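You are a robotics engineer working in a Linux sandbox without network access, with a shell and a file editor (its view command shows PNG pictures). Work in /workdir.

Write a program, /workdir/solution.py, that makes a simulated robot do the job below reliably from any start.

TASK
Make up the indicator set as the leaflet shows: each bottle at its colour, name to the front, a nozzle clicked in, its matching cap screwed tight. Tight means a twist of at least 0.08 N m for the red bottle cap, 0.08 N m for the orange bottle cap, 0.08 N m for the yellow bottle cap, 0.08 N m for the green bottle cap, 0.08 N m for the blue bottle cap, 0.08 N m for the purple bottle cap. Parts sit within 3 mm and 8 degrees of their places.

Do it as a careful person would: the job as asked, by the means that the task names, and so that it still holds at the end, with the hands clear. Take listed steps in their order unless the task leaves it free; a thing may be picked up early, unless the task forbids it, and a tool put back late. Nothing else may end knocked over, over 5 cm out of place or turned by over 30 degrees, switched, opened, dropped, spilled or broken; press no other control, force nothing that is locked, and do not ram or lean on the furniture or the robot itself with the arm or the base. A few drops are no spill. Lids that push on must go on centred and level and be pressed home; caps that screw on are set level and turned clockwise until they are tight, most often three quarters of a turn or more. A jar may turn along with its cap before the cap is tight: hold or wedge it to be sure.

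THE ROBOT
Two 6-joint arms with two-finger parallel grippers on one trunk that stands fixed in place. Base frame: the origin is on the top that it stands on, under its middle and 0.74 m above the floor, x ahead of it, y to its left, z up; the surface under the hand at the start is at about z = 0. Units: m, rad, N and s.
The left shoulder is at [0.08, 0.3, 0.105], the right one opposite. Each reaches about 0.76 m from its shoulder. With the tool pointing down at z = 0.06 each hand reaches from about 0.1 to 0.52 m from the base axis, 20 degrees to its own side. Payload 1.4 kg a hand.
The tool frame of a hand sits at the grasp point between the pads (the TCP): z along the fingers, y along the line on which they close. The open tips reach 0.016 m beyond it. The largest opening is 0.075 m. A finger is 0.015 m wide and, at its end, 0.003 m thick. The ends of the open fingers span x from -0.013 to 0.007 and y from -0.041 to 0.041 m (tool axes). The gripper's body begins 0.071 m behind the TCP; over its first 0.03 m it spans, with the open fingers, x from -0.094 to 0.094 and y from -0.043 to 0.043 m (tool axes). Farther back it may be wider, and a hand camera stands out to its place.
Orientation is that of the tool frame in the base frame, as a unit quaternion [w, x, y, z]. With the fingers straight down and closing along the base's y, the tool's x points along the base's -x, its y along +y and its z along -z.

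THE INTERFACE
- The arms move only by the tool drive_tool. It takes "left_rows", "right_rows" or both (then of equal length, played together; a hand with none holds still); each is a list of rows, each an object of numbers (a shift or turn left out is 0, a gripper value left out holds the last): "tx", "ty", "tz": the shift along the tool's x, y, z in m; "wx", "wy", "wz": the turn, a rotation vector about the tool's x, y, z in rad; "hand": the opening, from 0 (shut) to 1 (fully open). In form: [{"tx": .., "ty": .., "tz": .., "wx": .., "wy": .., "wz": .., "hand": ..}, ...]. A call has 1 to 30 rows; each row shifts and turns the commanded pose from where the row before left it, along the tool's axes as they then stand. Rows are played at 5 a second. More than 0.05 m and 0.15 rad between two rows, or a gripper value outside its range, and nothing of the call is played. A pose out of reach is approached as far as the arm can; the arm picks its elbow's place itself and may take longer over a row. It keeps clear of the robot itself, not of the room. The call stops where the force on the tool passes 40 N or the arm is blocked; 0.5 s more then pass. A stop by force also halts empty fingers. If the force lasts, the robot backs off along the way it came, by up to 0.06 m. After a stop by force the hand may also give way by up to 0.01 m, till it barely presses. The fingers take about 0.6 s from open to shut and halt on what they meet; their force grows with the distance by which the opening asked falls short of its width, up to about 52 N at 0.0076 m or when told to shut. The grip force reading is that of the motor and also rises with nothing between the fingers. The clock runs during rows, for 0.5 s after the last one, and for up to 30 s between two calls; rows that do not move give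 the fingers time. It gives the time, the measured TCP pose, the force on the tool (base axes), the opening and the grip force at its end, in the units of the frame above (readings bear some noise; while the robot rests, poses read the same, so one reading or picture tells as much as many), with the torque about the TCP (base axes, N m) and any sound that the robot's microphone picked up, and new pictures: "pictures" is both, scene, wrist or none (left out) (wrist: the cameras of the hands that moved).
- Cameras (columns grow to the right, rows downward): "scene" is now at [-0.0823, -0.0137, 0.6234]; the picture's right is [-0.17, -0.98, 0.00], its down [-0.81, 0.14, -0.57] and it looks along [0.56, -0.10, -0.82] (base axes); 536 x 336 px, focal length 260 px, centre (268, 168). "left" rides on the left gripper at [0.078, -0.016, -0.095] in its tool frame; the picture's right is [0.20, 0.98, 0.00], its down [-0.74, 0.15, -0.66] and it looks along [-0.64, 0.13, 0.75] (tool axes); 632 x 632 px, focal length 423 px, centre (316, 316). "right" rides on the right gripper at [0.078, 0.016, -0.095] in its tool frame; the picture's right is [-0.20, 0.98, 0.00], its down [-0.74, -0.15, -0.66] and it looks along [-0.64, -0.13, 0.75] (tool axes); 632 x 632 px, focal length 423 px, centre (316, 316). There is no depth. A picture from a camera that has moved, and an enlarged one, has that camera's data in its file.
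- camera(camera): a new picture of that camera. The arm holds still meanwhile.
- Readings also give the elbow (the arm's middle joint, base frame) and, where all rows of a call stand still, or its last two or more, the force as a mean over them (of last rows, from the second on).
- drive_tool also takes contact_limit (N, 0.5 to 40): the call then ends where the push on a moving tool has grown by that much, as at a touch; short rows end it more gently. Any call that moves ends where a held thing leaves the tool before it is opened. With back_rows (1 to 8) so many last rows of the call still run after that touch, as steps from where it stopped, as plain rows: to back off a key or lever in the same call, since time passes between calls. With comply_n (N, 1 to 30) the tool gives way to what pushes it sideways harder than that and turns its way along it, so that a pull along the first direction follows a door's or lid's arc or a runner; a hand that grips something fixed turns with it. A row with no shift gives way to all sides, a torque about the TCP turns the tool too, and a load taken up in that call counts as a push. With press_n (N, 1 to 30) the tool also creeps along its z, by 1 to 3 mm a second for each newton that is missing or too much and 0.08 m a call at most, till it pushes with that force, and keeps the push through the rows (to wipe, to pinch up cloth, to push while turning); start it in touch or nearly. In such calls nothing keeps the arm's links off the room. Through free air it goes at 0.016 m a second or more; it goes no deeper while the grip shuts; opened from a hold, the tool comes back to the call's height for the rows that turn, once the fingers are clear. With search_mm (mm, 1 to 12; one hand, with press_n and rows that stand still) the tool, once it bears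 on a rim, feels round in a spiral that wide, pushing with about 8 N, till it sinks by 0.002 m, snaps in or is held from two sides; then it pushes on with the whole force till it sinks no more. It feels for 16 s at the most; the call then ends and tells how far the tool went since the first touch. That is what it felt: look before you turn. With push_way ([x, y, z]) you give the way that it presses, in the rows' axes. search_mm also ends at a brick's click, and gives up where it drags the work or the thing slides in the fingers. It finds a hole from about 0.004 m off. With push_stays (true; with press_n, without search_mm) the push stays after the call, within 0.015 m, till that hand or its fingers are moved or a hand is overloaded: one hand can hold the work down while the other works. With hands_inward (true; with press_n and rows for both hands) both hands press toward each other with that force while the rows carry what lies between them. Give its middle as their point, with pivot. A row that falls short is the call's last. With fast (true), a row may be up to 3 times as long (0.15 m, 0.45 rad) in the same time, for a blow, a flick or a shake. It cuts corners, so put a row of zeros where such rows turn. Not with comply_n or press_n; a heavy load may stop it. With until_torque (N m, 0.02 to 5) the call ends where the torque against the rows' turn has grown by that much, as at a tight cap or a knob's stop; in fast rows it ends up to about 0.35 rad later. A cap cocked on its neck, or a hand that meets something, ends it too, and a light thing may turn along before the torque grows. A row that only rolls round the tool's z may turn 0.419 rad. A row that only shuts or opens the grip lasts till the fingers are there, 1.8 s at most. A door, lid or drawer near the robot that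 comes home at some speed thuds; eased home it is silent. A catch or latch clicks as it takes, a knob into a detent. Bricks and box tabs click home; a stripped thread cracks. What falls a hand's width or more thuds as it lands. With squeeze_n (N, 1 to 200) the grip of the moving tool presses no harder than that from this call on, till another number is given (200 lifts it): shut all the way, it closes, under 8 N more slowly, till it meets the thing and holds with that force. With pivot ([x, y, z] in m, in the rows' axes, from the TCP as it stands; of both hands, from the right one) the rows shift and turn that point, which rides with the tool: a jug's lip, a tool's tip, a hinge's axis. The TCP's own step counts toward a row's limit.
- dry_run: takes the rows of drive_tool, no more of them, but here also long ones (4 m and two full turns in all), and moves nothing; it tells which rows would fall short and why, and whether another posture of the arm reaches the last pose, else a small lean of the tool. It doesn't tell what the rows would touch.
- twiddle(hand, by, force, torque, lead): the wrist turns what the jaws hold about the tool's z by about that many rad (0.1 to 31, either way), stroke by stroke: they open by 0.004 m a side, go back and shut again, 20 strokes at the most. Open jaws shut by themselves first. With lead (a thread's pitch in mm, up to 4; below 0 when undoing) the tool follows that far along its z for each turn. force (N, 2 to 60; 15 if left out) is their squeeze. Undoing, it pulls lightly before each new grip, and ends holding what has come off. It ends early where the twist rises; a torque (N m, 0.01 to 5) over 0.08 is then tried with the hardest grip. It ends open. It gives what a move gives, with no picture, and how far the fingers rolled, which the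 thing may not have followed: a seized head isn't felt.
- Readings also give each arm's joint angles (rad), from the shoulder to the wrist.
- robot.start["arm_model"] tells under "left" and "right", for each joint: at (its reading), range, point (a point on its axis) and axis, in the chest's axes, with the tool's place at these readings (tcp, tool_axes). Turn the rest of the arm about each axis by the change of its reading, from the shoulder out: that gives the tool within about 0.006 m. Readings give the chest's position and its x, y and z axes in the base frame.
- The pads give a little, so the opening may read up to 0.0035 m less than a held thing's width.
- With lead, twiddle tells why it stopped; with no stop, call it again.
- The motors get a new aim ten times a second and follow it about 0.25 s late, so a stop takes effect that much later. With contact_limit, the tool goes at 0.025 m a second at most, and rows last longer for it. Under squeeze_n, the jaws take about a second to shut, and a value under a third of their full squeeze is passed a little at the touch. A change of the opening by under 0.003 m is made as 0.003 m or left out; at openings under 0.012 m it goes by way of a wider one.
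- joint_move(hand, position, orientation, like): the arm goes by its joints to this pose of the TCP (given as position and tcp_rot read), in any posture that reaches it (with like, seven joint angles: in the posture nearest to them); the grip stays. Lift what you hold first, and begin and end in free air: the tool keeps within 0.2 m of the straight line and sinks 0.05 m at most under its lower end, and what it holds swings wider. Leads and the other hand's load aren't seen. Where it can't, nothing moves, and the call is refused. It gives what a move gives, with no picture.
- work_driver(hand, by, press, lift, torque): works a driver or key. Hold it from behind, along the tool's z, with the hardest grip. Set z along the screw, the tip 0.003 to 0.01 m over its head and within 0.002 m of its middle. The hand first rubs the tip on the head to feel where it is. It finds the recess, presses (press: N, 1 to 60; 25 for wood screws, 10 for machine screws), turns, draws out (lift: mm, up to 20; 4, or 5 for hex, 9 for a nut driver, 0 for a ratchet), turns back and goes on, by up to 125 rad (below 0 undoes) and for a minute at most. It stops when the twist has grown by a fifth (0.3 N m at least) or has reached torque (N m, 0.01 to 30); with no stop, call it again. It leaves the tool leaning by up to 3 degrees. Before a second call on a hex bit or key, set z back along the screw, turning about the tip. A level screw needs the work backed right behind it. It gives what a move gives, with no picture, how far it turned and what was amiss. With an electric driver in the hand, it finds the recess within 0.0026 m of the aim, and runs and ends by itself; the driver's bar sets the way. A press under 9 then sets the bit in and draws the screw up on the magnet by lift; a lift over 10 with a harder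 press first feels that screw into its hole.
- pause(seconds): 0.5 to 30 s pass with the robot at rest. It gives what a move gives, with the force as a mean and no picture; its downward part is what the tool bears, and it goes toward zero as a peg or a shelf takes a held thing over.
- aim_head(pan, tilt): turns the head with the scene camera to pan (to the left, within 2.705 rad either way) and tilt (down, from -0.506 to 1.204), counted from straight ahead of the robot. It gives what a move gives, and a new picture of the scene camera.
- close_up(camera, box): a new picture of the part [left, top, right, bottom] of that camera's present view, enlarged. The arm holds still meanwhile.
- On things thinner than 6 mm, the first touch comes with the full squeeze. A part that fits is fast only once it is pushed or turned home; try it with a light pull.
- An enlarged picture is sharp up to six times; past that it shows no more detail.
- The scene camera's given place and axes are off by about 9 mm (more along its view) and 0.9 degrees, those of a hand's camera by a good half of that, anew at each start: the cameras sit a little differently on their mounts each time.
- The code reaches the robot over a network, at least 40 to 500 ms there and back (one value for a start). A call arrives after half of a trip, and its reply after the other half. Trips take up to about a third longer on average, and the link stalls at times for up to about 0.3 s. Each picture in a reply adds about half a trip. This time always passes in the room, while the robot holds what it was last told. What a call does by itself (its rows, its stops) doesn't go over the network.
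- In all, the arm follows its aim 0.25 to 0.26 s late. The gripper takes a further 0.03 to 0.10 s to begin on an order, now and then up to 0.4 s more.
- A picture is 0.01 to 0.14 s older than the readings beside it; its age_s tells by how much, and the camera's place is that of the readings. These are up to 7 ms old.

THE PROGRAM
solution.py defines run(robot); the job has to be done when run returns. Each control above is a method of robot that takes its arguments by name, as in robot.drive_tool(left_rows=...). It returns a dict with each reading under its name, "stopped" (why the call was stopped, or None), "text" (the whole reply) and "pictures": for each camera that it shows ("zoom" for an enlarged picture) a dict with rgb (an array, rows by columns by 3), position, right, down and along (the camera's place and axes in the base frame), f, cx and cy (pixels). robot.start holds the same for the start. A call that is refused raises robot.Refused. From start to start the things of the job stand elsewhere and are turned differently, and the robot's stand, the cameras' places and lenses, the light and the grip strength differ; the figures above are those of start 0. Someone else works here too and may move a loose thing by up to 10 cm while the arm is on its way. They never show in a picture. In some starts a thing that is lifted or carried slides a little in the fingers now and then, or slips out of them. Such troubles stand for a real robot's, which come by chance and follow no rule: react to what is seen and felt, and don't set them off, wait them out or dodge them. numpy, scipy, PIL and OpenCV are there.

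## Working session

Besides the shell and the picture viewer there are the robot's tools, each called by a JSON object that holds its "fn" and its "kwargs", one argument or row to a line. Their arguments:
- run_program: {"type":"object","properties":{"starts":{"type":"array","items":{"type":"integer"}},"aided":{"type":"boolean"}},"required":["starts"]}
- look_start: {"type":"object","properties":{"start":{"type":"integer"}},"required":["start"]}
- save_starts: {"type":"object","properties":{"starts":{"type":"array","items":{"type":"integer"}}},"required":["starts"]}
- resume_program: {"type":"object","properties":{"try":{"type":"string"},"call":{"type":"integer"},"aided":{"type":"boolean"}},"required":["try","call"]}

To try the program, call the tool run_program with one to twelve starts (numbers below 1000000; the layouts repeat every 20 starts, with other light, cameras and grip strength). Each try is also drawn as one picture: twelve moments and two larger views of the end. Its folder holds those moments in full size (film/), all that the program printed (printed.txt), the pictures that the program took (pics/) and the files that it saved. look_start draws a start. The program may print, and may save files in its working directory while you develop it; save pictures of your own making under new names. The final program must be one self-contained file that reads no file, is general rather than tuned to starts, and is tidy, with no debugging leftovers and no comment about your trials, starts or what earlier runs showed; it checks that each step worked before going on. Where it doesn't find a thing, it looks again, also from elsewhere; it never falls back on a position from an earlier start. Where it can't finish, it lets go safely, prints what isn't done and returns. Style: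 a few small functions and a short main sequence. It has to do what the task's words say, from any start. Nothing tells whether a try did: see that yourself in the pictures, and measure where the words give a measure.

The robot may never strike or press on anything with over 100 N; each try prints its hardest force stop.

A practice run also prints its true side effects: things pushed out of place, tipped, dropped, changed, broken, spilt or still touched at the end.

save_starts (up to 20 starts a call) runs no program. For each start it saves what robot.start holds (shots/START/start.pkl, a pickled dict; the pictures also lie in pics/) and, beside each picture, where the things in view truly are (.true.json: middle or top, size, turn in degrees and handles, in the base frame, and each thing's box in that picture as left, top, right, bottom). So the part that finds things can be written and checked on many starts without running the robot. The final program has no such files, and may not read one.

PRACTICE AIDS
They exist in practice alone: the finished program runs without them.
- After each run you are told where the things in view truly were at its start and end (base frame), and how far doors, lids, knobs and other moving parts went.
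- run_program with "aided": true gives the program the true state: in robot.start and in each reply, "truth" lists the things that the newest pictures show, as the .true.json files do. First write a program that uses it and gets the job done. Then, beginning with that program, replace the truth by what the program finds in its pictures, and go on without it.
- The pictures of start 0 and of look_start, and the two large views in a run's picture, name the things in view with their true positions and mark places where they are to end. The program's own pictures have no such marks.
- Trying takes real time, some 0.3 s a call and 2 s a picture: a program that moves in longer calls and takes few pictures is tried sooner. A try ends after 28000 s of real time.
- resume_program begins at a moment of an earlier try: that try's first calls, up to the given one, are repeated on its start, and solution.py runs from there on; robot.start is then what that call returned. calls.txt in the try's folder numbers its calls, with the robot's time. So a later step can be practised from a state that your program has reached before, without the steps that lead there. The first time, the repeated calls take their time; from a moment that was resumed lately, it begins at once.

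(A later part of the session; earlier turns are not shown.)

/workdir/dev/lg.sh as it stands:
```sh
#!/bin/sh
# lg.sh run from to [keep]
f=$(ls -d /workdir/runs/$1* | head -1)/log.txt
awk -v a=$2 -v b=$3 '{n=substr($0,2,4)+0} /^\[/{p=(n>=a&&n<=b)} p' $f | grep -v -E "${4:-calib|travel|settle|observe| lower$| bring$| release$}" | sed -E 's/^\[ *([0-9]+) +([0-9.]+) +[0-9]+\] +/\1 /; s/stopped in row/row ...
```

```bash
cd /workdir; for s in 12 9; do echo == $s; W=150 sh dev/lg.sh 027_start$s 0 3000 "calib|travel|settle| lower$| bring$| release$" | grep -E "DROP|FAIL (rack|fit|screw)|NEW|block way|draw_clear [a-z]|plan " | sed -E 's/observe cpu [0-9.]+ //; s/\[[-0-9. ]*\] (left|right) cost/\1/; s/cpu.*//' | awk '/plan/{if (last ~ /NEW|FAIL|plan/) print; last=$0; next} {print; last=$0}' | tail -n +8 | cut -c1-140 | head -110; done
```

```text
== 12
73 plan orange bottle (204.5,195.7,-0.0 h97 l0.0) left 0.24 (200.5,195.2,49.0 h-173 l180.0) spot None 
80 DROP orange bottle row 4
81 FAIL rack_bottle the orange bottle has slipped out of the fingers
84 block 0.0; nozzle 8.0; nozzle 2.1; nozzle 3.4; nozzle 7.3; nozzle 1.8; orange bottle NEW (212.0,157.7,16.0 h39 l90.0); blue bottle 
84 plan yellow bottle (404.2,263.9,0.0 h-50 l0.0) left 0.66 (401.6,266.9,49.0 h130 l180.0) spot None 
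103 plan green bottle (312.3,370.6,0.0 h34 l0.0) left 1.10 (309.5,374.7,48.2 h124 l170.0) spot None 
123 plan blue bottle (323.3,162.9,0.0 h39 l0.0) left 1.72 (320.8,165.9,49.0 h129 l180.0) spot (130.0,-30.0,0.0 h0 l0.0) 
132 DROP blue bottle row 1
133 FAIL rack_bottle the blue bottle has slipped out of the fingers
136 block 0.0; orange bottle 0.3; nozzle 1.3; nozzle 1.2; nozzle 2.6; nozzle 3.5; blue bottle NEW (328.7,117.9,16.0 h-41 l90.0) LOST [
136 plan purple bottle (182.3,281.0,0.0 h4 l0.0) left 3.20 (179.5,280.8,49.6 h-176 l170.0) spot (100.0,-90.0,0.0 h30 l0.0) 
149 plan purple bottle (99.6,-91.8,0.0 h30 l0.0) right -0.16 (96.2,-93.8,49.0 h-150 l180.0) spot None 
170 plan orange bottle (211.7,157.7,16.0 h38 l90.0) left 5.54 (246.1,184.8,23.2 h-142 l140.0) spot (280.0,330.0,0.0 h30 l0.
178 DROP orange bottle row 3
179 FAIL rack_bottle the orange bottle has slipped out of the fingers
182 blue bottle 1.3; nozzle 2.3; orange bottle NEW (240.4,174.2,16.0 h64 l90.0) LOST []
182 block way blue bottle (10.0,-17.3,0.0 h0 l0.0) (379.8,-26.8,0.0 h162 l0.0)
193 draw_clear blue bottle
204 orange bottle 1.1; blue bottle NEW (347.5,197.1,16.0 h-32 l90.0) LOST []
206 plan blue bottle (347.2,198.1,16.0 h-32 l90.0) left inf (376.6,174.9,16.0 h38 l90.0) spot None 
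206 draw_clear blue bottle
220 orange bottle 0.2; nozzle 0.0; nozzle 0.0; blue bottle NEW (346.2,226.4,16.0 h-30 l90.0) LOST []
222 plan blue bottle (345.6,226.8,16.0 h-30 l90.0) left inf (375.8,204.7,16.0 h40 l90.0) spot None 
222 draw_clear blue bottle
233 orange bottle 1.0; blue bottle NEW (330.1,247.5,16.0 h-16 l90.0) LOST []
237 plan blue bottle (329.2,249.1,16.0 h-16 l90.0) left inf (363.9,235.0,16.0 h54 l90.0) spot None 
237 draw_clear blue bottle
251 orange bottle 0.7; blue bottle NEW (330.8,276.0,16.0 h-15 l90.0) LOST []
255 plan blue bottle (330.5,277.2,16.0 h-15 l90.0) left inf (365.3,263.3,16.0 h55 l90.0) spot None 
255 draw_clear blue bottle
266 orange bottle 1.3; blue bottle NEW (310.3,293.3,16.0 h-15 l90.0) LOST []
266 plan blue bottle (310.3,293.3,16.0 h-15 l90.0) left inf (345.1,279.5,16.0 h55 l90.0) spot None 
266 draw_clear blue bottle
277 FAIL rack_bottle the blue bottle cannot be got to its place
282 orange bottle 0.3; blue bottle NEW (286.8,303.5,16.0 h1 l90.0) LOST []
282 plan orange bottle (240.2,173.6,16.0 h65 l90.0) left 7.18 (256.7,209.0,22.0 h-115 l180.0) spot (171.0,237.1,16.0 h60 l9
297 plan orange bottle (169.7,235.7,16.0 h60 l90.0) left 5.28 (191.6,273.6,23.2 h-120 l140.0) spot (220.0,390.0,0.0 h60 l0.
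303 FAIL rack_bottle there is no clear way for the left arm
304 DROP orange bottle row 3
318 block 0.4; nozzle 0.2; nozzle 2.1; nozzle 8.4; nozzle NEW (396.3,-22.3,8.0 h162 l0.0); nozzle NEW (411.3,19.9,8.0 h162 l0.0) LOST 
318 plan blue bottle (287.3,304.2,16.0 h1 l90.0) left inf (324.6,300.5,16.0 h71 l90.0) spot None 
318 draw_clear blue bottle
332 blue bottle NEW (201.4,366.6,16.0 h-22 l90.0) LOST []
334 plan blue bottle (200.7,367.0,16.0 h-21 l90.0) left inf (233.8,349.4,16.0 h49 l90.0) spot None 
334 draw_clear blue bottle
345 orange bottle 0.0; blue bottle NEW (176.7,388.2,16.0 h-28 l90.0) LOST []
345 plan blue bottle (176.7,388.2,16.0 h-28 l90.0) left 5.61 (214.9,368.1,23.2 h152 l145.0) spot (130.0,-30.0,0.0 h0 l0.0) 
362 plan blue bottle (131.9,-36.9,0.0 h0 l0.0) right 0.23 (131.9,-40.9,49.0 h-90 l180.0) spot None 
384 plan orange bottle (316.5,206.4,0.0 h-30 l0.0) left 0.50 (318.5,209.9,49.0 h60 l180.0) spot None 
406 plan nozzle (426.1,62.3,8.0 h161 l0.0) left 1.49 (426.1,62.3,33.8 h-124 l180.0) spot None 
429 plan nozzle (411.8,21.6,8.0 h162 l0.0) left 1.63 (409.9,22.8,33.6 h147 l170.0) spot None 
442 DROP nozzle row 1
443 FAIL fit_nozzle the nozzle has slipped out of the fingers
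447 block 0.0; nozzle 2.0; nozzle 3.5; nozzle NEW (361.1,12.9,0.0 h-0 l0.0) LOST []
447 plan nozzle (354.1,-150.0,8.0 h161 l0.0) right 1.16 (354.1,-150.0,33.8 h-154 l180.0) spot None 
466 plan nozzle (380.2,-62.6,8.0 h162 l0.0) right 1.24 (380.2,-62.6,33.8 h147 l180.0) spot None 
484 DROP nozzle row 3
485 FAIL fit_nozzle the nozzle has slipped out of the fingers
492 blue cap 0.0; nozzle NEW (35.6,-51.2,7.5 h21 l90.0) LOST []
492 plan nozzle (366.2,-107.1,8.0 h163 l0.0) right 0.87 (366.2,-107.1,33.8 h-152 l180.0) spot None 
513 plan nozzle (361.4,12.3,-0.0 h-0 l0.0) right 1.03 (361.4,12.3,25.8 h-30 l180.0) spot None 
537 plan nozzle (35.6,-51.2,7.5 h21 l90.0) left inf (43.4,-48.2,19.7 h-159 l160.0) spot None 
537 draw_clear nozzle
537 FAIL draw_clear the nozzle cannot be gripped where it is
537 FAIL fit_nozzle the nozzle cannot be gripped where it is
537 plan nozzle (35.6,-51.2,7.5 h21 l90.0) left inf (43.4,-48.2,19.7 h-159 l160.0) spot None 
537 draw_clear nozzle
537 FAIL draw_clear the nozzle cannot be gripped where it is
537 FAIL fit_nozzle the nozzle cannot be gripped where it is
538 plan nozzle (389.9,-20.6,8.0 h161 l0.0) right 1.76 (388.2,-22.1,33.6 h-139 l170.0) spot None 
544 DROP nozzle row 1
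545 FAIL fit_nozzle the nozzle has slipped out of the fingers
549 block 0.4; yellow cap 0.6; orange cap 0.5; nozzle NEW (351.7,-18.9,7.5 h126 l90.0) LOST []
549 plan nozzle (35.6,-51.2,7.5 h21 l90.0) left inf (43.4,-48.2,19.7 h-159 l160.0) spot None 
549 draw_clear nozzle
549 FAIL draw_clear the nozzle cannot be gripped where it is
549 FAIL fit_nozzle the nozzle cannot be gripped where it is
551 plan nozzle (351.7,-18.9,7.5 h126 l90.0) left 7.57 (344.3,-8.5,20.5 h126 l180.0) spot (220.0,194.5,7.5 h90 l90.0) 
564 plan nozzle (220.4,195.4,7.5 h90 l90.0) left 4.96 (220.4,215.7,18.1 h-90 l145.0) spot (220.0,330.0,2.0 h60 l15.0) 
579 plan nozzle (220.7,330.7,0.0 h60 l0.0) left 0.66 (220.7,330.7,25.8 h-150 l180.0) spot None 
601 plan nozzle (35.6,-51.2,7.5 h21 l90.0) left inf (43.4,-48.2,19.7 h-159 l160.0) spot None 
601 draw_clear nozzle
601 FAIL draw_clear the nozzle cannot be gripped where it is
601 FAIL fit_nozzle the nozzle cannot be gripped where it is
603 plan nozzle (35.6,-51.2,7.5 h21 l90.0) left inf (43.4,-48.2,19.7 h-159 l160.0) spot None 
603 draw_clear nozzle
603 FAIL draw_clear the nozzle cannot be gripped where it is
603 FAIL fit_nozzle the nozzle cannot be gripped where it is
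604 plan red cap (220.3,-480.5,0.0 h-1 l0.0) right 2.00 (218.2,-478.2,21.5 h134 l160.0) spot None 
660 plan orange cap (417.3,-283.7,0.0 h-0 l0.0) right 1.89 (416.9,-285.2,21.9 h-105 l170.0) spot None 
673 DROP orange cap row 2
674 FAIL screw_cap the orange cap has slipped out of the fingers
681 block 1.2; yellow cap 0.0; orange cap NEW (384.1,-135.4,0.0 h0 l0.0) LOST []
681 plan yellow cap (370.6,-228.8,0.0 h1 l0.0) right 1.09 (370.6,-228.8,22.0 h-179 l180.0) spot None 
734 plan blue cap (268.3,-347.8,0.0 h0 l0.0) right 0.56 (268.3,-347.8,22.0 h165 l180.0) spot None 
786 plan purple cap (320.9,-367.9,-0.0 h0 l0.0) right 0.53 (320.9,-367.9,22.0 h165 l180.0) spot None 
795 DROP purple cap row 1
796 FAIL screw_cap the purple cap has slipped out of the fingers
801 purple cap NEW (452.7,-385.1,12.5 h157 l90.0) LOST []
801 block way orange cap (-45.9,25.4,0.0 h0 l0.0) (385.3,-43.0,0.0 h163 l0.0)
821 block 3.1; orange cap NEW (338.7,-109.9,0.0 h-0 l0.0) LOST []
821 plan orange cap (338.7,-109.9,0.0 h-0 l0.0) left inf (330.3,-109.9,9.9 h-0 l70.0) spot None 
821 draw_clear orange cap
823 FAIL draw_clear the orange cap lies otherwise than it seemed
823 FAIL screw_cap the orange cap lies otherwise than it seemed
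824 plan purple cap (452.7,-385.1,12.5 h157 l90.0) left inf (443.6,-381.1,21.0 h-23 l160.0) spot None 
824 draw_clear purple cap
838 green cap 0.2; purple cap NEW (367.9,-384.5,12.5 h173 l90.0) LOST []
838 plan purple cap (367.9,-384.5,12.5 h173 l90.0) right 4.78 (349.3,-382.1,19.4 h173 l140.0) spot (190.0,-420.0,2.0 h-90 l15.0) cp
853 plan purple cap (188.2,-421.9,0.0 h-90 l0.0) right 0.45 (188.2,-421.9,22.0 h120 l180.0) spot None 
== 9
72 plan orange bottle (190.8,169.0,0.0 h15 l0.0) left 0.58 (187.0,167.9,49.0 h-165 l180.0) spot None 
80 DROP orange bottle row 4
81 FAIL rack_bottle the orange bottle has slipped out of the fingers
207 plan yellow bottle (465.3,159.9,0.0 h140 l0.0) left 1.61 (462.1,156.1,48.2 h-130 l170.0) spot None 
226 plan green bottle (261.8,192.0,-0.0 h122 l0.0) left 2.33 (256.8,188.9,47.3 h-148 l160.0) spot None 
246 plan blue bottle (371.6,158.9,0.0 h6 l0.0) left 1.98 (367.6,158.5,49.0 h-174 l180.0) spot (130.0,-90.0,0.0 h30 l0.0) cp
255 DROP blue bottle row 5
256 FAIL rack_bottle the blue bottle has slipped out of the fingers
259 block 0.0; purple bottle 1.9; nozzle 0.0; nozzle 0.0; blue bottle NEW (174.6,62.2,16.0 h-144 l90.0) LOST []
259 plan purple bottle (207.0,106.5,-0.0 h5 l0.0) right 1.07 (202.0,106.1,48.2 h-175 l170.0) spot None 
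281 FAIL rack_bottle the orange bottle is not to be found
281 plan blue bottle (175.0,61.3,16.0 h-143 l90.0) left 8.58 (139.2,34.5,23.0 h-143 l160.0) spot (171.0,177.1,16.0 h60 l90.0) c
297 plan blue bottle (172.2,177.7,16.0 h60 l90.0) left 5.51 (194.1,215.6,23.2 h-120 l140.0) spot (160.0,-180.0,0.0 h-90 l0.0) c
304 DROP blue bottle row 2
305 FAIL rack_bottle the blue bottle has slipped out of the fingers
310 block 0.0; nozzle 0.0; nozzle 0.0; nozzle 10.4; blue bottle NEW (209.8,168.7,16.0 h81 l90.0) LOST []
310 FAIL rack_bottle the orange bottle is not to be found
310 plan blue bottle (209.8,168.7,16.0 h81 l90.0) left 5.48 (216.3,212.0,23.2 h-99 l140.0) spot (160.0,-120.0,0.0 h-90 l0.0) cp
327 plan blue bottle (162.1,-125.4,0.0 h-90 l0.0) right 0.17 (158.1,-125.4,49.0 h180 l180.0) spot None 
350 FAIL rack_bottle the orange bottle is not to be found
351 FAIL rack_bottle the orange bottle is not to be found
352 plan nozzle (368.5,71.0,8.0 h21 l0.0) left 1.40 (368.5,71.0,33.8 h156 l180.0) spot None 
369 DROP nozzle row 5
370 FAIL fit_nozzle the nozzle has slipped out of the fingers
381 nozzle NEW (384.2,285.3,7.5 h37 l90.0) LOST []
381 plan nozzle (401.9,-12.5,8.0 h21 l0.0) right 1.54 (400.1,-13.8,33.6 h-144 l170.0) spot None 
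400 plan nozzle (451.4,-137.0,8.0 h22 l0.0) right 1.36 (449.3,-137.9,33.6 h-158 l170.0) spot None 
420 plan nozzle (416.1,-52.8,8.0 h21 l0.0) right 1.33 (414.0,-53.6,33.6 h-159 l170.0) spot None 
432 DROP nozzle row 2
433 FAIL fit_nozzle the nozzle has slipped out of the fingers
440 block 0.0; orange cap 0.0; yellow cap 0.0; nozzle 0.0; nozzle NEW (374.1,-103.8,7.5 h0 l90.0) LOST []
440 plan nozzle (384.2,285.3,7.5 h37 l90.0) left 7.20 (394.3,293.1,20.5 h-143 l180.0) spot (257.8,313.4,7.5 h-120 l90.0) 
455 plan nozzle (258.6,314.0,7.5 h-120 l90.0) left 4.97 (248.9,297.3,18.8 h60 l150.0) spot (130.0,-90.0,2.0 h-90 l15.0) 
464 FAIL fit_nozzle the nozzle has slipped out of the fingers
474 block 0.0; orange cap 0.0; yellow cap 0.0; nozzle 0.0; nozzle 0.2; nozzle NEW (180.4,-4.2,7.5 h71 l90.0) LOST []
474 plan nozzle (381.9,29.8,8.0 h21 l0.0) left 1.58 (380.1,31.2,33.6 h141 l170.0) spot None 
502 block 0.0; orange cap 0.0; yellow cap 0.0; nozzle 0.1; nozzle NEW (378.8,-102.7,0.0 h0 l0.0) LOST []
502 plan nozzle (378.8,-102.7,0.0 h0 l0.0) right 0.93 (378.8,-102.7,25.8 h-120 l180.0) spot None 
510 DROP nozzle row 11
511 FAIL fit_nozzle the nozzle has slipped out of the fingers
519 block 2.1; orange cap 0.0; nozzle 0.6; nozzle NEW (361.0,-196.4,7.5 h-40 l90.0) LOST []
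519 plan nozzle (180.2,-4.1,7.5 h70 l90.0) left 5.47 (187.3,15.9,17.5 h70 l140.0) spot (130.0,90.0,2.0 h-120 l15.0) 
536 plan nozzle (130.7,90.4,0.0 h-120 l0.0) right 0.92 (130.7,90.4,25.8 h180 l180.0) spot None 
567 plan nozzle (361.0,-196.4,7.5 h-40 l90.0) right 7.30 (370.8,-204.6,20.5 h140 l180.0) spot (190.0,-344.5,7.5 h-90 l90.0) 
582 plan nozzle (188.4,-344.8,7.5 h-90 l90.0) right 4.88 (188.4,-364.1,18.8 h90 l150.0) spot (100.0,-120.0,2.0 h120 l15.0) 
590 FAIL fit_nozzle the nozzle has slipped out of the fingers
600 block 0.0; orange cap 0.0; yellow cap 0.0; nozzle NEW (144.9,-163.0,7.5 h-115 l90.0) LOST []
600 plan nozzle (144.9,-163.0,7.5 h-115 l90.0) right 8.10 (141.4,-170.6,19.7 h-115 l160.0) spot (190.0,-314.5,7.5 h-90 l90.0) 
617 plan nozzle (188.8,-314.7,7.5 h-90 l90.0) right 4.71 (188.8,-334.0,18.8 h90 l150.0) spot (160.0,-450.0,2.0 h-90 l15.0) 
628 FAIL fit_nozzle the nozzle has slipped out of the fingers
665 block 0.0; nozzle 1.1; orange bottle NEW (308.2,35.1,16.0 h-98 l90.0) LOST []
680 nozzle NEW (88.5,79.1,0.0 h0 l0.0) LOST []
680 plan nozzle (88.5,79.1,0.0 h0 l0.0) right 1.11 (88.5,79.1,25.8 h165 l180.0) spot None 
684 FAIL fit_nozzle the nozzle is not where it was
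793 red cap 1.9; orange cap 0.0; green cap 0.0; blue cap 1.1; nozzle NEW (155.9,-441.3,7.5 h104 l90.0) LOST []
801 plan red cap (283.1,-544.2,12.5 h-52 l90.0) right 7.74 (291.2,-554.4,21.5 h128 l180.0) spot (190.0,-340.0,12.5 h-90 l90.0) 
803 FAIL screw_cap the red cap lies otherwise than it seemed
804 plan yellow cap (298.2,-360.7,12.5 h-140 l90.0) right 5.16 (284.8,-372.0,20.3 h40 l150.0) spot (220.0,-360.0,2.0 h-60 l15.0) cp
819 plan yellow cap (220.2,-360.7,0.0 h-60 l0.0) right 0.79 (220.2,-360.7,22.0 h135 l180.0) spot None 
829 DROP yellow cap row 3
830 FAIL screw_cap the yellow cap has slipped out of the fingers
838 block 2.4; orange cap 0.0; nozzle 0.0; yellow cap NEW (464.8,-75.7,12.5 h-82 l90.0) LOST []
838 plan green cap (417.7,-471.1,0.0 h-3 l0.0) right 1.23 (417.7,-471.1,22.0 h87 l180.0) spot None 
893 plan purple cap (376.9,-397.7,0.0 h4 l0.0) right 0.87 (376.9,-397.7,22.0 h-176 l180.0) spot None 
948 plan red cap (382.8,-580.4,12.5 h32 l90.0) right 8.02 (393.8,-573.5,21.5 h32 l180.0) spot (220.0,-440.0,12.5 h90 l90.0) 
957 DROP red cap row 2
958 FAIL screw_cap the red cap has slipped out of the fingers
961 blue cap 1.3; nozzle 0.4; red cap NEW (254.1,-558.5,12.5 h-52 l90.0) LOST []
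961 block way yellow cap (-9.6,-35.7,0.0 h0 l0.0) (407.9,-34.2,0.0 h21 l0.0)
995 plan yellow cap (170.6,-197.5,12.5 h120 l90.0) right 5.65 (161.8,-182.3,20.3 h-60 l150.0) spot (160.0,-120.0,2.0 h0 l15.0) 
1009 plan yellow cap (160.0,-120.2,0.0 h16 l0.0) right 0.94 (160.0,-120.2,22.0 h-119 l180.0) spot None 
1018 DROP yellow cap row 1
1019 FAIL screw_cap the yellow cap has slipped out of the fingers
1024 block 0.0; yellow cap NEW (182.9,-105.5,12.5 h-76 l90.0) LOST []
1024 plan red cap (254.1,-558.5,12.5 h-52 l90.0) right 8.70 (260.2,-566.3,21.0 h128 l160.0) spot (190.0,-340.0,12.5 h-90 l90.0) 
1035 FAIL screw_cap the red cap has slipped out of the fingers
1143 plan yellow cap (182.3,-105.3,12.5 h-75 l90.0) right 6.15 (187.0,-123.5,19.4 h-75 l140.0) spot (160.0,-210.0,2.0 h-90 l15.0) c
1161 plan yellow cap (160.1,-210.8,0.0 h-90 l0.0) right 0.86 (160.1,-210.8,22.0 h165 l180.0) spot None 
1212 FAIL screw_cap the red cap is not to be found
1213 FAIL screw_cap the red cap is not to be found
1332 FAIL rack_bottle the orange bottle is not to be found
1334 FAIL rack_bottle the orange bottle is not to be found
1335 FAIL rack_bottle the orange bottle is not to be found
1336 FAIL rack_bottle the orange bottle is not to be found
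1337 FAIL rack_bottle the orange bottle is not to be found
1338 plan nozzle (156.5,-441.6,7.5 h104 l90.0) right 6.54 (153.4,-429.2,20.5 h104 l180.0) spot (293.4,-397.8,7.5 h150 l90.0) 
1345 FAIL fit_nozzle the nozzle has slipped out of the fingers
1361 blue cap 0.6; nozzle NEW (195.1,-458.2,7.5 h109 l90.0) LOST []
1361 plan nozzle (195.1,-458.2,7.5 h109 l90.0) right 5.51 (188.3,-438.1,17.5 h109 l140.0) spot (190.0,-450.0,2.0 h-90 l15.0) 
1374 FAIL fit_nozzle the nozzle cannot be got down to the table
1385 plan nozzle (190.6,-418.9,0.0 h44 l0.0) right 0.57 (190.6,-418.9,25.8 h164 l180.0) spot None 
1512 FAIL screw_cap the red cap is not to be found
1512 plan blue cap (236.1,-493.1,12.5 h-1 l90.0) right 7.15 (249.1,-493.3,21.5 h179 l180.0) spot (200.0,-372.7,12.5 h-120 l90.0) cp
1529 plan blue cap (199.3,-373.7,12.5 h-120 l90.0) right 5.13 (190.2,-389.5,19.9 h60 l145.0) spot (220.0,-450.0,2.0 h-60 l15.0) 
1534 FAIL screw_cap the fingers have met something on their way to the blue cap
1537 FAIL screw_cap the red cap is not to be found
1537 plan blue cap (197.3,-372.4,12.5 h-120 l90.0) right 6.62 (188.2,-388.2,19.9 h60 l145.0) spot (220.0,-450.0,2.0 h-60 l15.0) 
1541 FAIL screw_cap the fingers have met something on their way to the blue cap
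1544 FAIL screw_cap the red cap is not to be found
1544 plan blue cap (197.9,-372.5,12.5 h-120 l90.0) right 6.79 (191.4,-383.7,21.5 h-120 l180.0) spot (297.3,-400.0,12.5 h150 l90.0) 
1547 FAIL screw_cap the fingers have met something on their way to the blue cap
1550 FAIL screw_cap the red cap is not to be found
1550 plan blue cap (198.4,-372.2,12.5 h-120 l90.0) right 6.99 (191.9,-383.5,21.5 h60 l180.0) spot (180.0,-312.7,12.5 h-60 l90.0) cp
1565 plan blue cap (180.2,-313.2,12.5 h-60 l90.0) right 5.40 (189.2,-328.9,19.9 h120 l145.0) spot (250.0,-390.0,2.0 h-60 l15.0) 
1579 plan blue cap (251.1,-390.2,0.0 h-44 l0.0) right 0.76 (251.1,-390.2,22.0 h166 l180.0) spot None 
1635 FAIL screw_cap the red cap is not to be found
```

```bash
cd /workdir && for r in "455 464" "582 590" "617 628" "1024 1035" "1338 1345" "1361 1385"; do W=210 sh dev/lg.sh 027_start9 $r "calib|travel|observe| lower$| bring$| release$|FAIL|pick |recover|set_in|rise|fit_noz|check_b"; echo; done; python3 - <<'E'
import pickle
V=pickle.load(open('/workdir/runs/027_start9/views.pkl','rb'))
print([(v['n'],v['cam'][0]) for v in V if 80<v['n']<110 or 1500<v['n']<1550])
V=pickle.load(open('/workdir/runs/027_start12/views.pkl','rb'))
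print([(v['n'],v['cam'][0]) for v in V if 484<v['n']<495 or 674<v['n']<684 or 810<v['n']<1000])
E
```

```text
455 plan nozzle (258.6,314.0,7.5 h-120 l90.0) [0. 0. 0. 0.] left cost 4.97 (248.9,297.3,18.8 h60 l150.0) spot (130.0,-90.0,2.0 h-90 l15.0) cpu 1.3
458 settle 0 [0.4 0.6 1.1 | -0.5 -0.2 -0.2] -> [0.4 0.6 1.1 | -0.5 -0.2 -0.2]
459 left {'cl': 4} tool (248.7,297.4,20.2 h60 l149.9) w30.0 F [-0.6, -0.2, 0.8] g 0.1 stop: row 15 TOUCH {}
459 settle 0 [-0.1 0.0 -0.9 | -0.0 -0.2 -0.4] -> [-0.1 0.0 -0.9 | -0.0 -0.2 -0.4]
460 left {'squeeze_n': 35} tool (248.9,298.0,16.7 h60 l149.6) w13.7 F [-1.2, 0.4, 0.9] g 33.0 
461 put_down
464 left {} tool (130.8,-89.8,85.9 h91 l134.2) w0.0 F [0.0, 0.6, 0.5] g 0.1 stop: row 3 the held thing left the tool; the commanded p {'heard': 'thud'}

582 plan nozzle (188.4,-344.8,7.5 h-90 l90.0) [0. 0. 0. 0.] right cost 4.88 (188.4,-364.1,18.8 h90 l150.0) spot (100.0,-120.0,2.0 h120 l15.0) cpu 1.6
584 settle 0 [0.3 0.4 1.1 | -0.8 -0.4 -0.1] -> [0.3 0.4 1.1 | -0.8 -0.4 -0.1]
585 right {'cl': 4} tool (189.0,-364.5,20.1 h90 l150.1) w30.0 F [0.1, 0.0, -0.4] g 0.1 stop: row 15 TOUCH {}
586 settle 1 [0.9 -1.0 -1.0 | -0.1 -0.1 -0.0] -> [0.4 0.1 -0.7 | 0.3 0.1 -0.1]
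587 right {'squeeze_n': 35} tool (188.4,-363.5,16.9 h90 l149.7) w13.7 F [-0.3, -0.5, -0.7] g 34.5 
588 put_down
590 right {} tool (134.8,-133.6,100.2 h-76 l139.8) w0.0 F [-1.3, -0.3, 0.2] g 40.0 stop: row 13 the held thing left the tool; the commanded {'heard': 'thud'}

617 plan nozzle (188.8,-314.7,7.5 h-90 l90.0) [0. 0. 0. 0.] right cost 4.71 (188.8,-334.0,18.8 h90 l150.0) spot (160.0,-450.0,2.0 h-90 l15.0) cpu 1.3
620 settle 0 [1.1 0.3 1.1 | 0.1 0.0 0.5] -> [1.1 0.3 1.1 | 0.1 0.0 0.5]
621 right {'cl': 4} tool (188.0,-332.6,19.8 h89 l149.9) w29.6 F [-0.7, -0.1, 0.1] g 0.0 stop: row 15 TOUCH {}
621 settle 0 [0.5 0.5 -1.0 | 0.1 0.2 0.0] -> [0.5 0.5 -1.0 | 0.1 0.2 0.0]
622 right {'squeeze_n': 35} tool (187.9,-332.5,16.7 h89 l149.9) w13.7 F [-0.1, -0.2, 1.1] g 34.4 
623 put_down
627 settle 1 [2.6 -1.6 0.0 | -0.4 -0.0 0.5] -> [1.1 -0.6 0.3 | -0.4 -0.2 0.3]
628 right {'cl': 5} tool (158.5,-446.1,37.0 h90 l134.8) w0.0 F [-0.2, -0.2, 0.0] g 0.0 stop: row 10 the held thing left the tool; the commanded {}

1024 plan red cap (254.1,-558.5,12.5 h-52 l90.0) [0. 0. 0. 0.] right cost 8.70 (260.2,-566.3,21.0 h128 l160.0) spot (190.0,-340.0,12.5 h-90 l90.0) cpu 1.4
1028 settle 1 [3.6 -2.9 2.3 | -0.7 -0.2 -0.3] -> [0.3 -0.6 -1.3 | -0.1 0.1 -0.4]
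1029 right {'cl': 4} tool (259.6,-568.1,19.8 h128 l159.9) w40.7 F [0.0, -0.6, 0.0] g 0.0 stop: row 15 TOUCH {}
1031 settle 2 [1.7 -3.4 -3.9 | -0.1 -0.0 -0.3] -> [-0.1 -0.7 0.3 | 0.2 0.0 0.0]
1032 right {'squeeze_n': 30} tool (257.7,-565.5,21.7 h128 l160.0) w24.1 F [0.5, -1.2, 0.2] g 28.1 
1033 put_down
1035 right {} tool (190.8,-351.8,84.5 h90 l159.8) w0.0 F [-1.4, 0.2, -0.8] g 33.6 stop: row 7 the held thing left the tool; the commanded  {}

1338 plan nozzle (156.5,-441.6,7.5 h104 l90.0) [0. 0. 0. 0.] right cost 6.54 (153.4,-429.2,20.5 h104 l180.0) spot (293.4,-397.8,7.5 h150 l90.0) cpu 1.6
1340 settle 0 [-1.3 1.2 1.9 | -0.1 0.5 0.7] -> [-1.3 1.2 1.9 | -0.1 0.5 0.7]
1341 right {'cl': 4} tool (151.6,-430.2,18.3 h105 l179.7) w31.1 F [0.0, -0.9, 0.0] g 0.0 stop: row 16 TOUCH {}
1342 settle 1 [-1.4 -0.3 -0.9 | 0.0 0.3 0.2] -> [-0.7 0.1 -0.5 | -0.0 0.0 -0.2]
1343 right {'squeeze_n': 35} tool (153.0,-429.8,16.6 h104 l179.9) w14.1 F [0.5, -0.2, 0.8] g 31.0 
1344 put_down
1345 right {} tool (191.4,-443.3,131.2 h113 l172.4) w0.0 F [-0.8, -0.7, -0.2] g 44.2 stop: row 2 the held thing left the tool; the commanded  {}

1361 plan nozzle (195.1,-458.2,7.5 h109 l90.0) [0. 0. 0. 0.] right cost 5.51 (188.3,-438.1,17.5 h109 l140.0) spot (190.0,-450.0,2.0 h-90 l15.0) cpu 1.8
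1365 settle 1 [2.3 3.6 0.4 | -0.3 -0.2 0.1] -> [0.4 1.0 -0.3 | -0.3 -0.1 -0.3]
1366 right {'cl': 4} tool (187.2,-442.3,18.4 h109 l140.0) w31.4 F [0.0, 0.1, -0.7] g 0.1 stop: row 14 TOUCH {}
1368 settle 2 [0.6 -3.6 -1.0 | -0.1 0.1 -0.4] -> [0.0 -0.1 1.2 | -0.1 -0.1 -0.1]
1369 right {'squeeze_n': 35} tool (186.3,-437.6,17.3 h109 l139.9) w13.7 F [2.1, 1.6, 1.0] g 35.4 
1370 put_down
1373 settle 0 [1.0 -2.7 0.0 | 0.2 -0.2 0.0] -> [1.0 -2.7 0.0 | 0.2 -0.2 0.0]
1374 right {'cl': 5} tool (188.9,-448.9,45.4 h-90 l144.0) w13.7 F [-0.6, -0.8, 1.2] g 36.4 stop: row 11 TOUCH {}
1375 put_down
1378 settle 0 [0.3 1.0 0.0 | -0.3 0.2 0.2] -> [0.3 1.0 0.0 | -0.3 0.2 0.2]
1379 right {'cl': 5} tool (187.6,-422.5,35.6 h48 l144.3) w13.7 F [-1.0, -0.2, 0.5] g 35.7 
1379 settle 0 [1.4 -0.8 1.7 | -0.2 -0.2 -0.0] -> [1.4 -0.8 1.7 | -0.2 -0.2 -0.0]
1380 right {'cl': 5} tool (186.6,-420.8,26.9 h48 l143.9) w13.7 F [1.4, 0.3, 0.5] g 35.8 stop: row 5 TOUCH {}
1385 plan nozzle (190.6,-418.9,0.0 h44 l0.0) [0. 0. 0. 0.] right cost 0.57 (190.6,-418.9,25.8 h164 l180.0) spot None cpu 0.1

[(86, 'r'), (88, 'r'), (90, 'z'), (91, 'z'), (92, 'z'), (93, 'z'), (94, 'z'), (95, 'z'), (97, 'l'), (100, 'r'), (103, 'l'), (106, 'r'), (109, 'l'), (1502, 'l'), (1504, 'l'), (1506, 'l'), (1508, 'l'), (1510, 'l'), (1512, 'l'), (1515, 'r'), (1524, 'r'), (1532, 'r'), (1537, 'z'), (1539, 'r'), (1544, 'z'), (1546, 'r')]
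[(488, 'r'), (490, 'r'), (492, 'z'), (494, 'r'), (677, 'r'), (679, 'r'), (681, 'z'), (683, 'r'), (814, 'r'), (817, 'r'), (819, 'r'), (821, 'z'), (823, 'r'), (827, 'r'), (836, 'r'), (838, 'r'), (840, 'r'), (849, 'r'), (856, 'r'), (866, 'r'), (874, 'r'), (909, 'r'), (911, 'z'), (914, 'l'), (924, 'l'), (927, 'r'), (930, 'z'), (932, 'r'), (936, 'l'), (947, 'l'), (951, 'r'), (954, 'z'), (956, 'r'), (958, 'r'), (960, 'z'), (962, 'r'), (965, 'z'), (967, 'l'), (969, 'l'), (971, 'z'), (972, 'z'), (973, 'z'), (974, 'z'), (975, 'z'), (977, 'r'), (980, 'z'), (982, 'r'), (984, 'r'), (986, 'z'), (988, 'r'), (991, 'z'), (993, 'r'), (995, 'r'), (997, 'z'), (999, 'r')]
```

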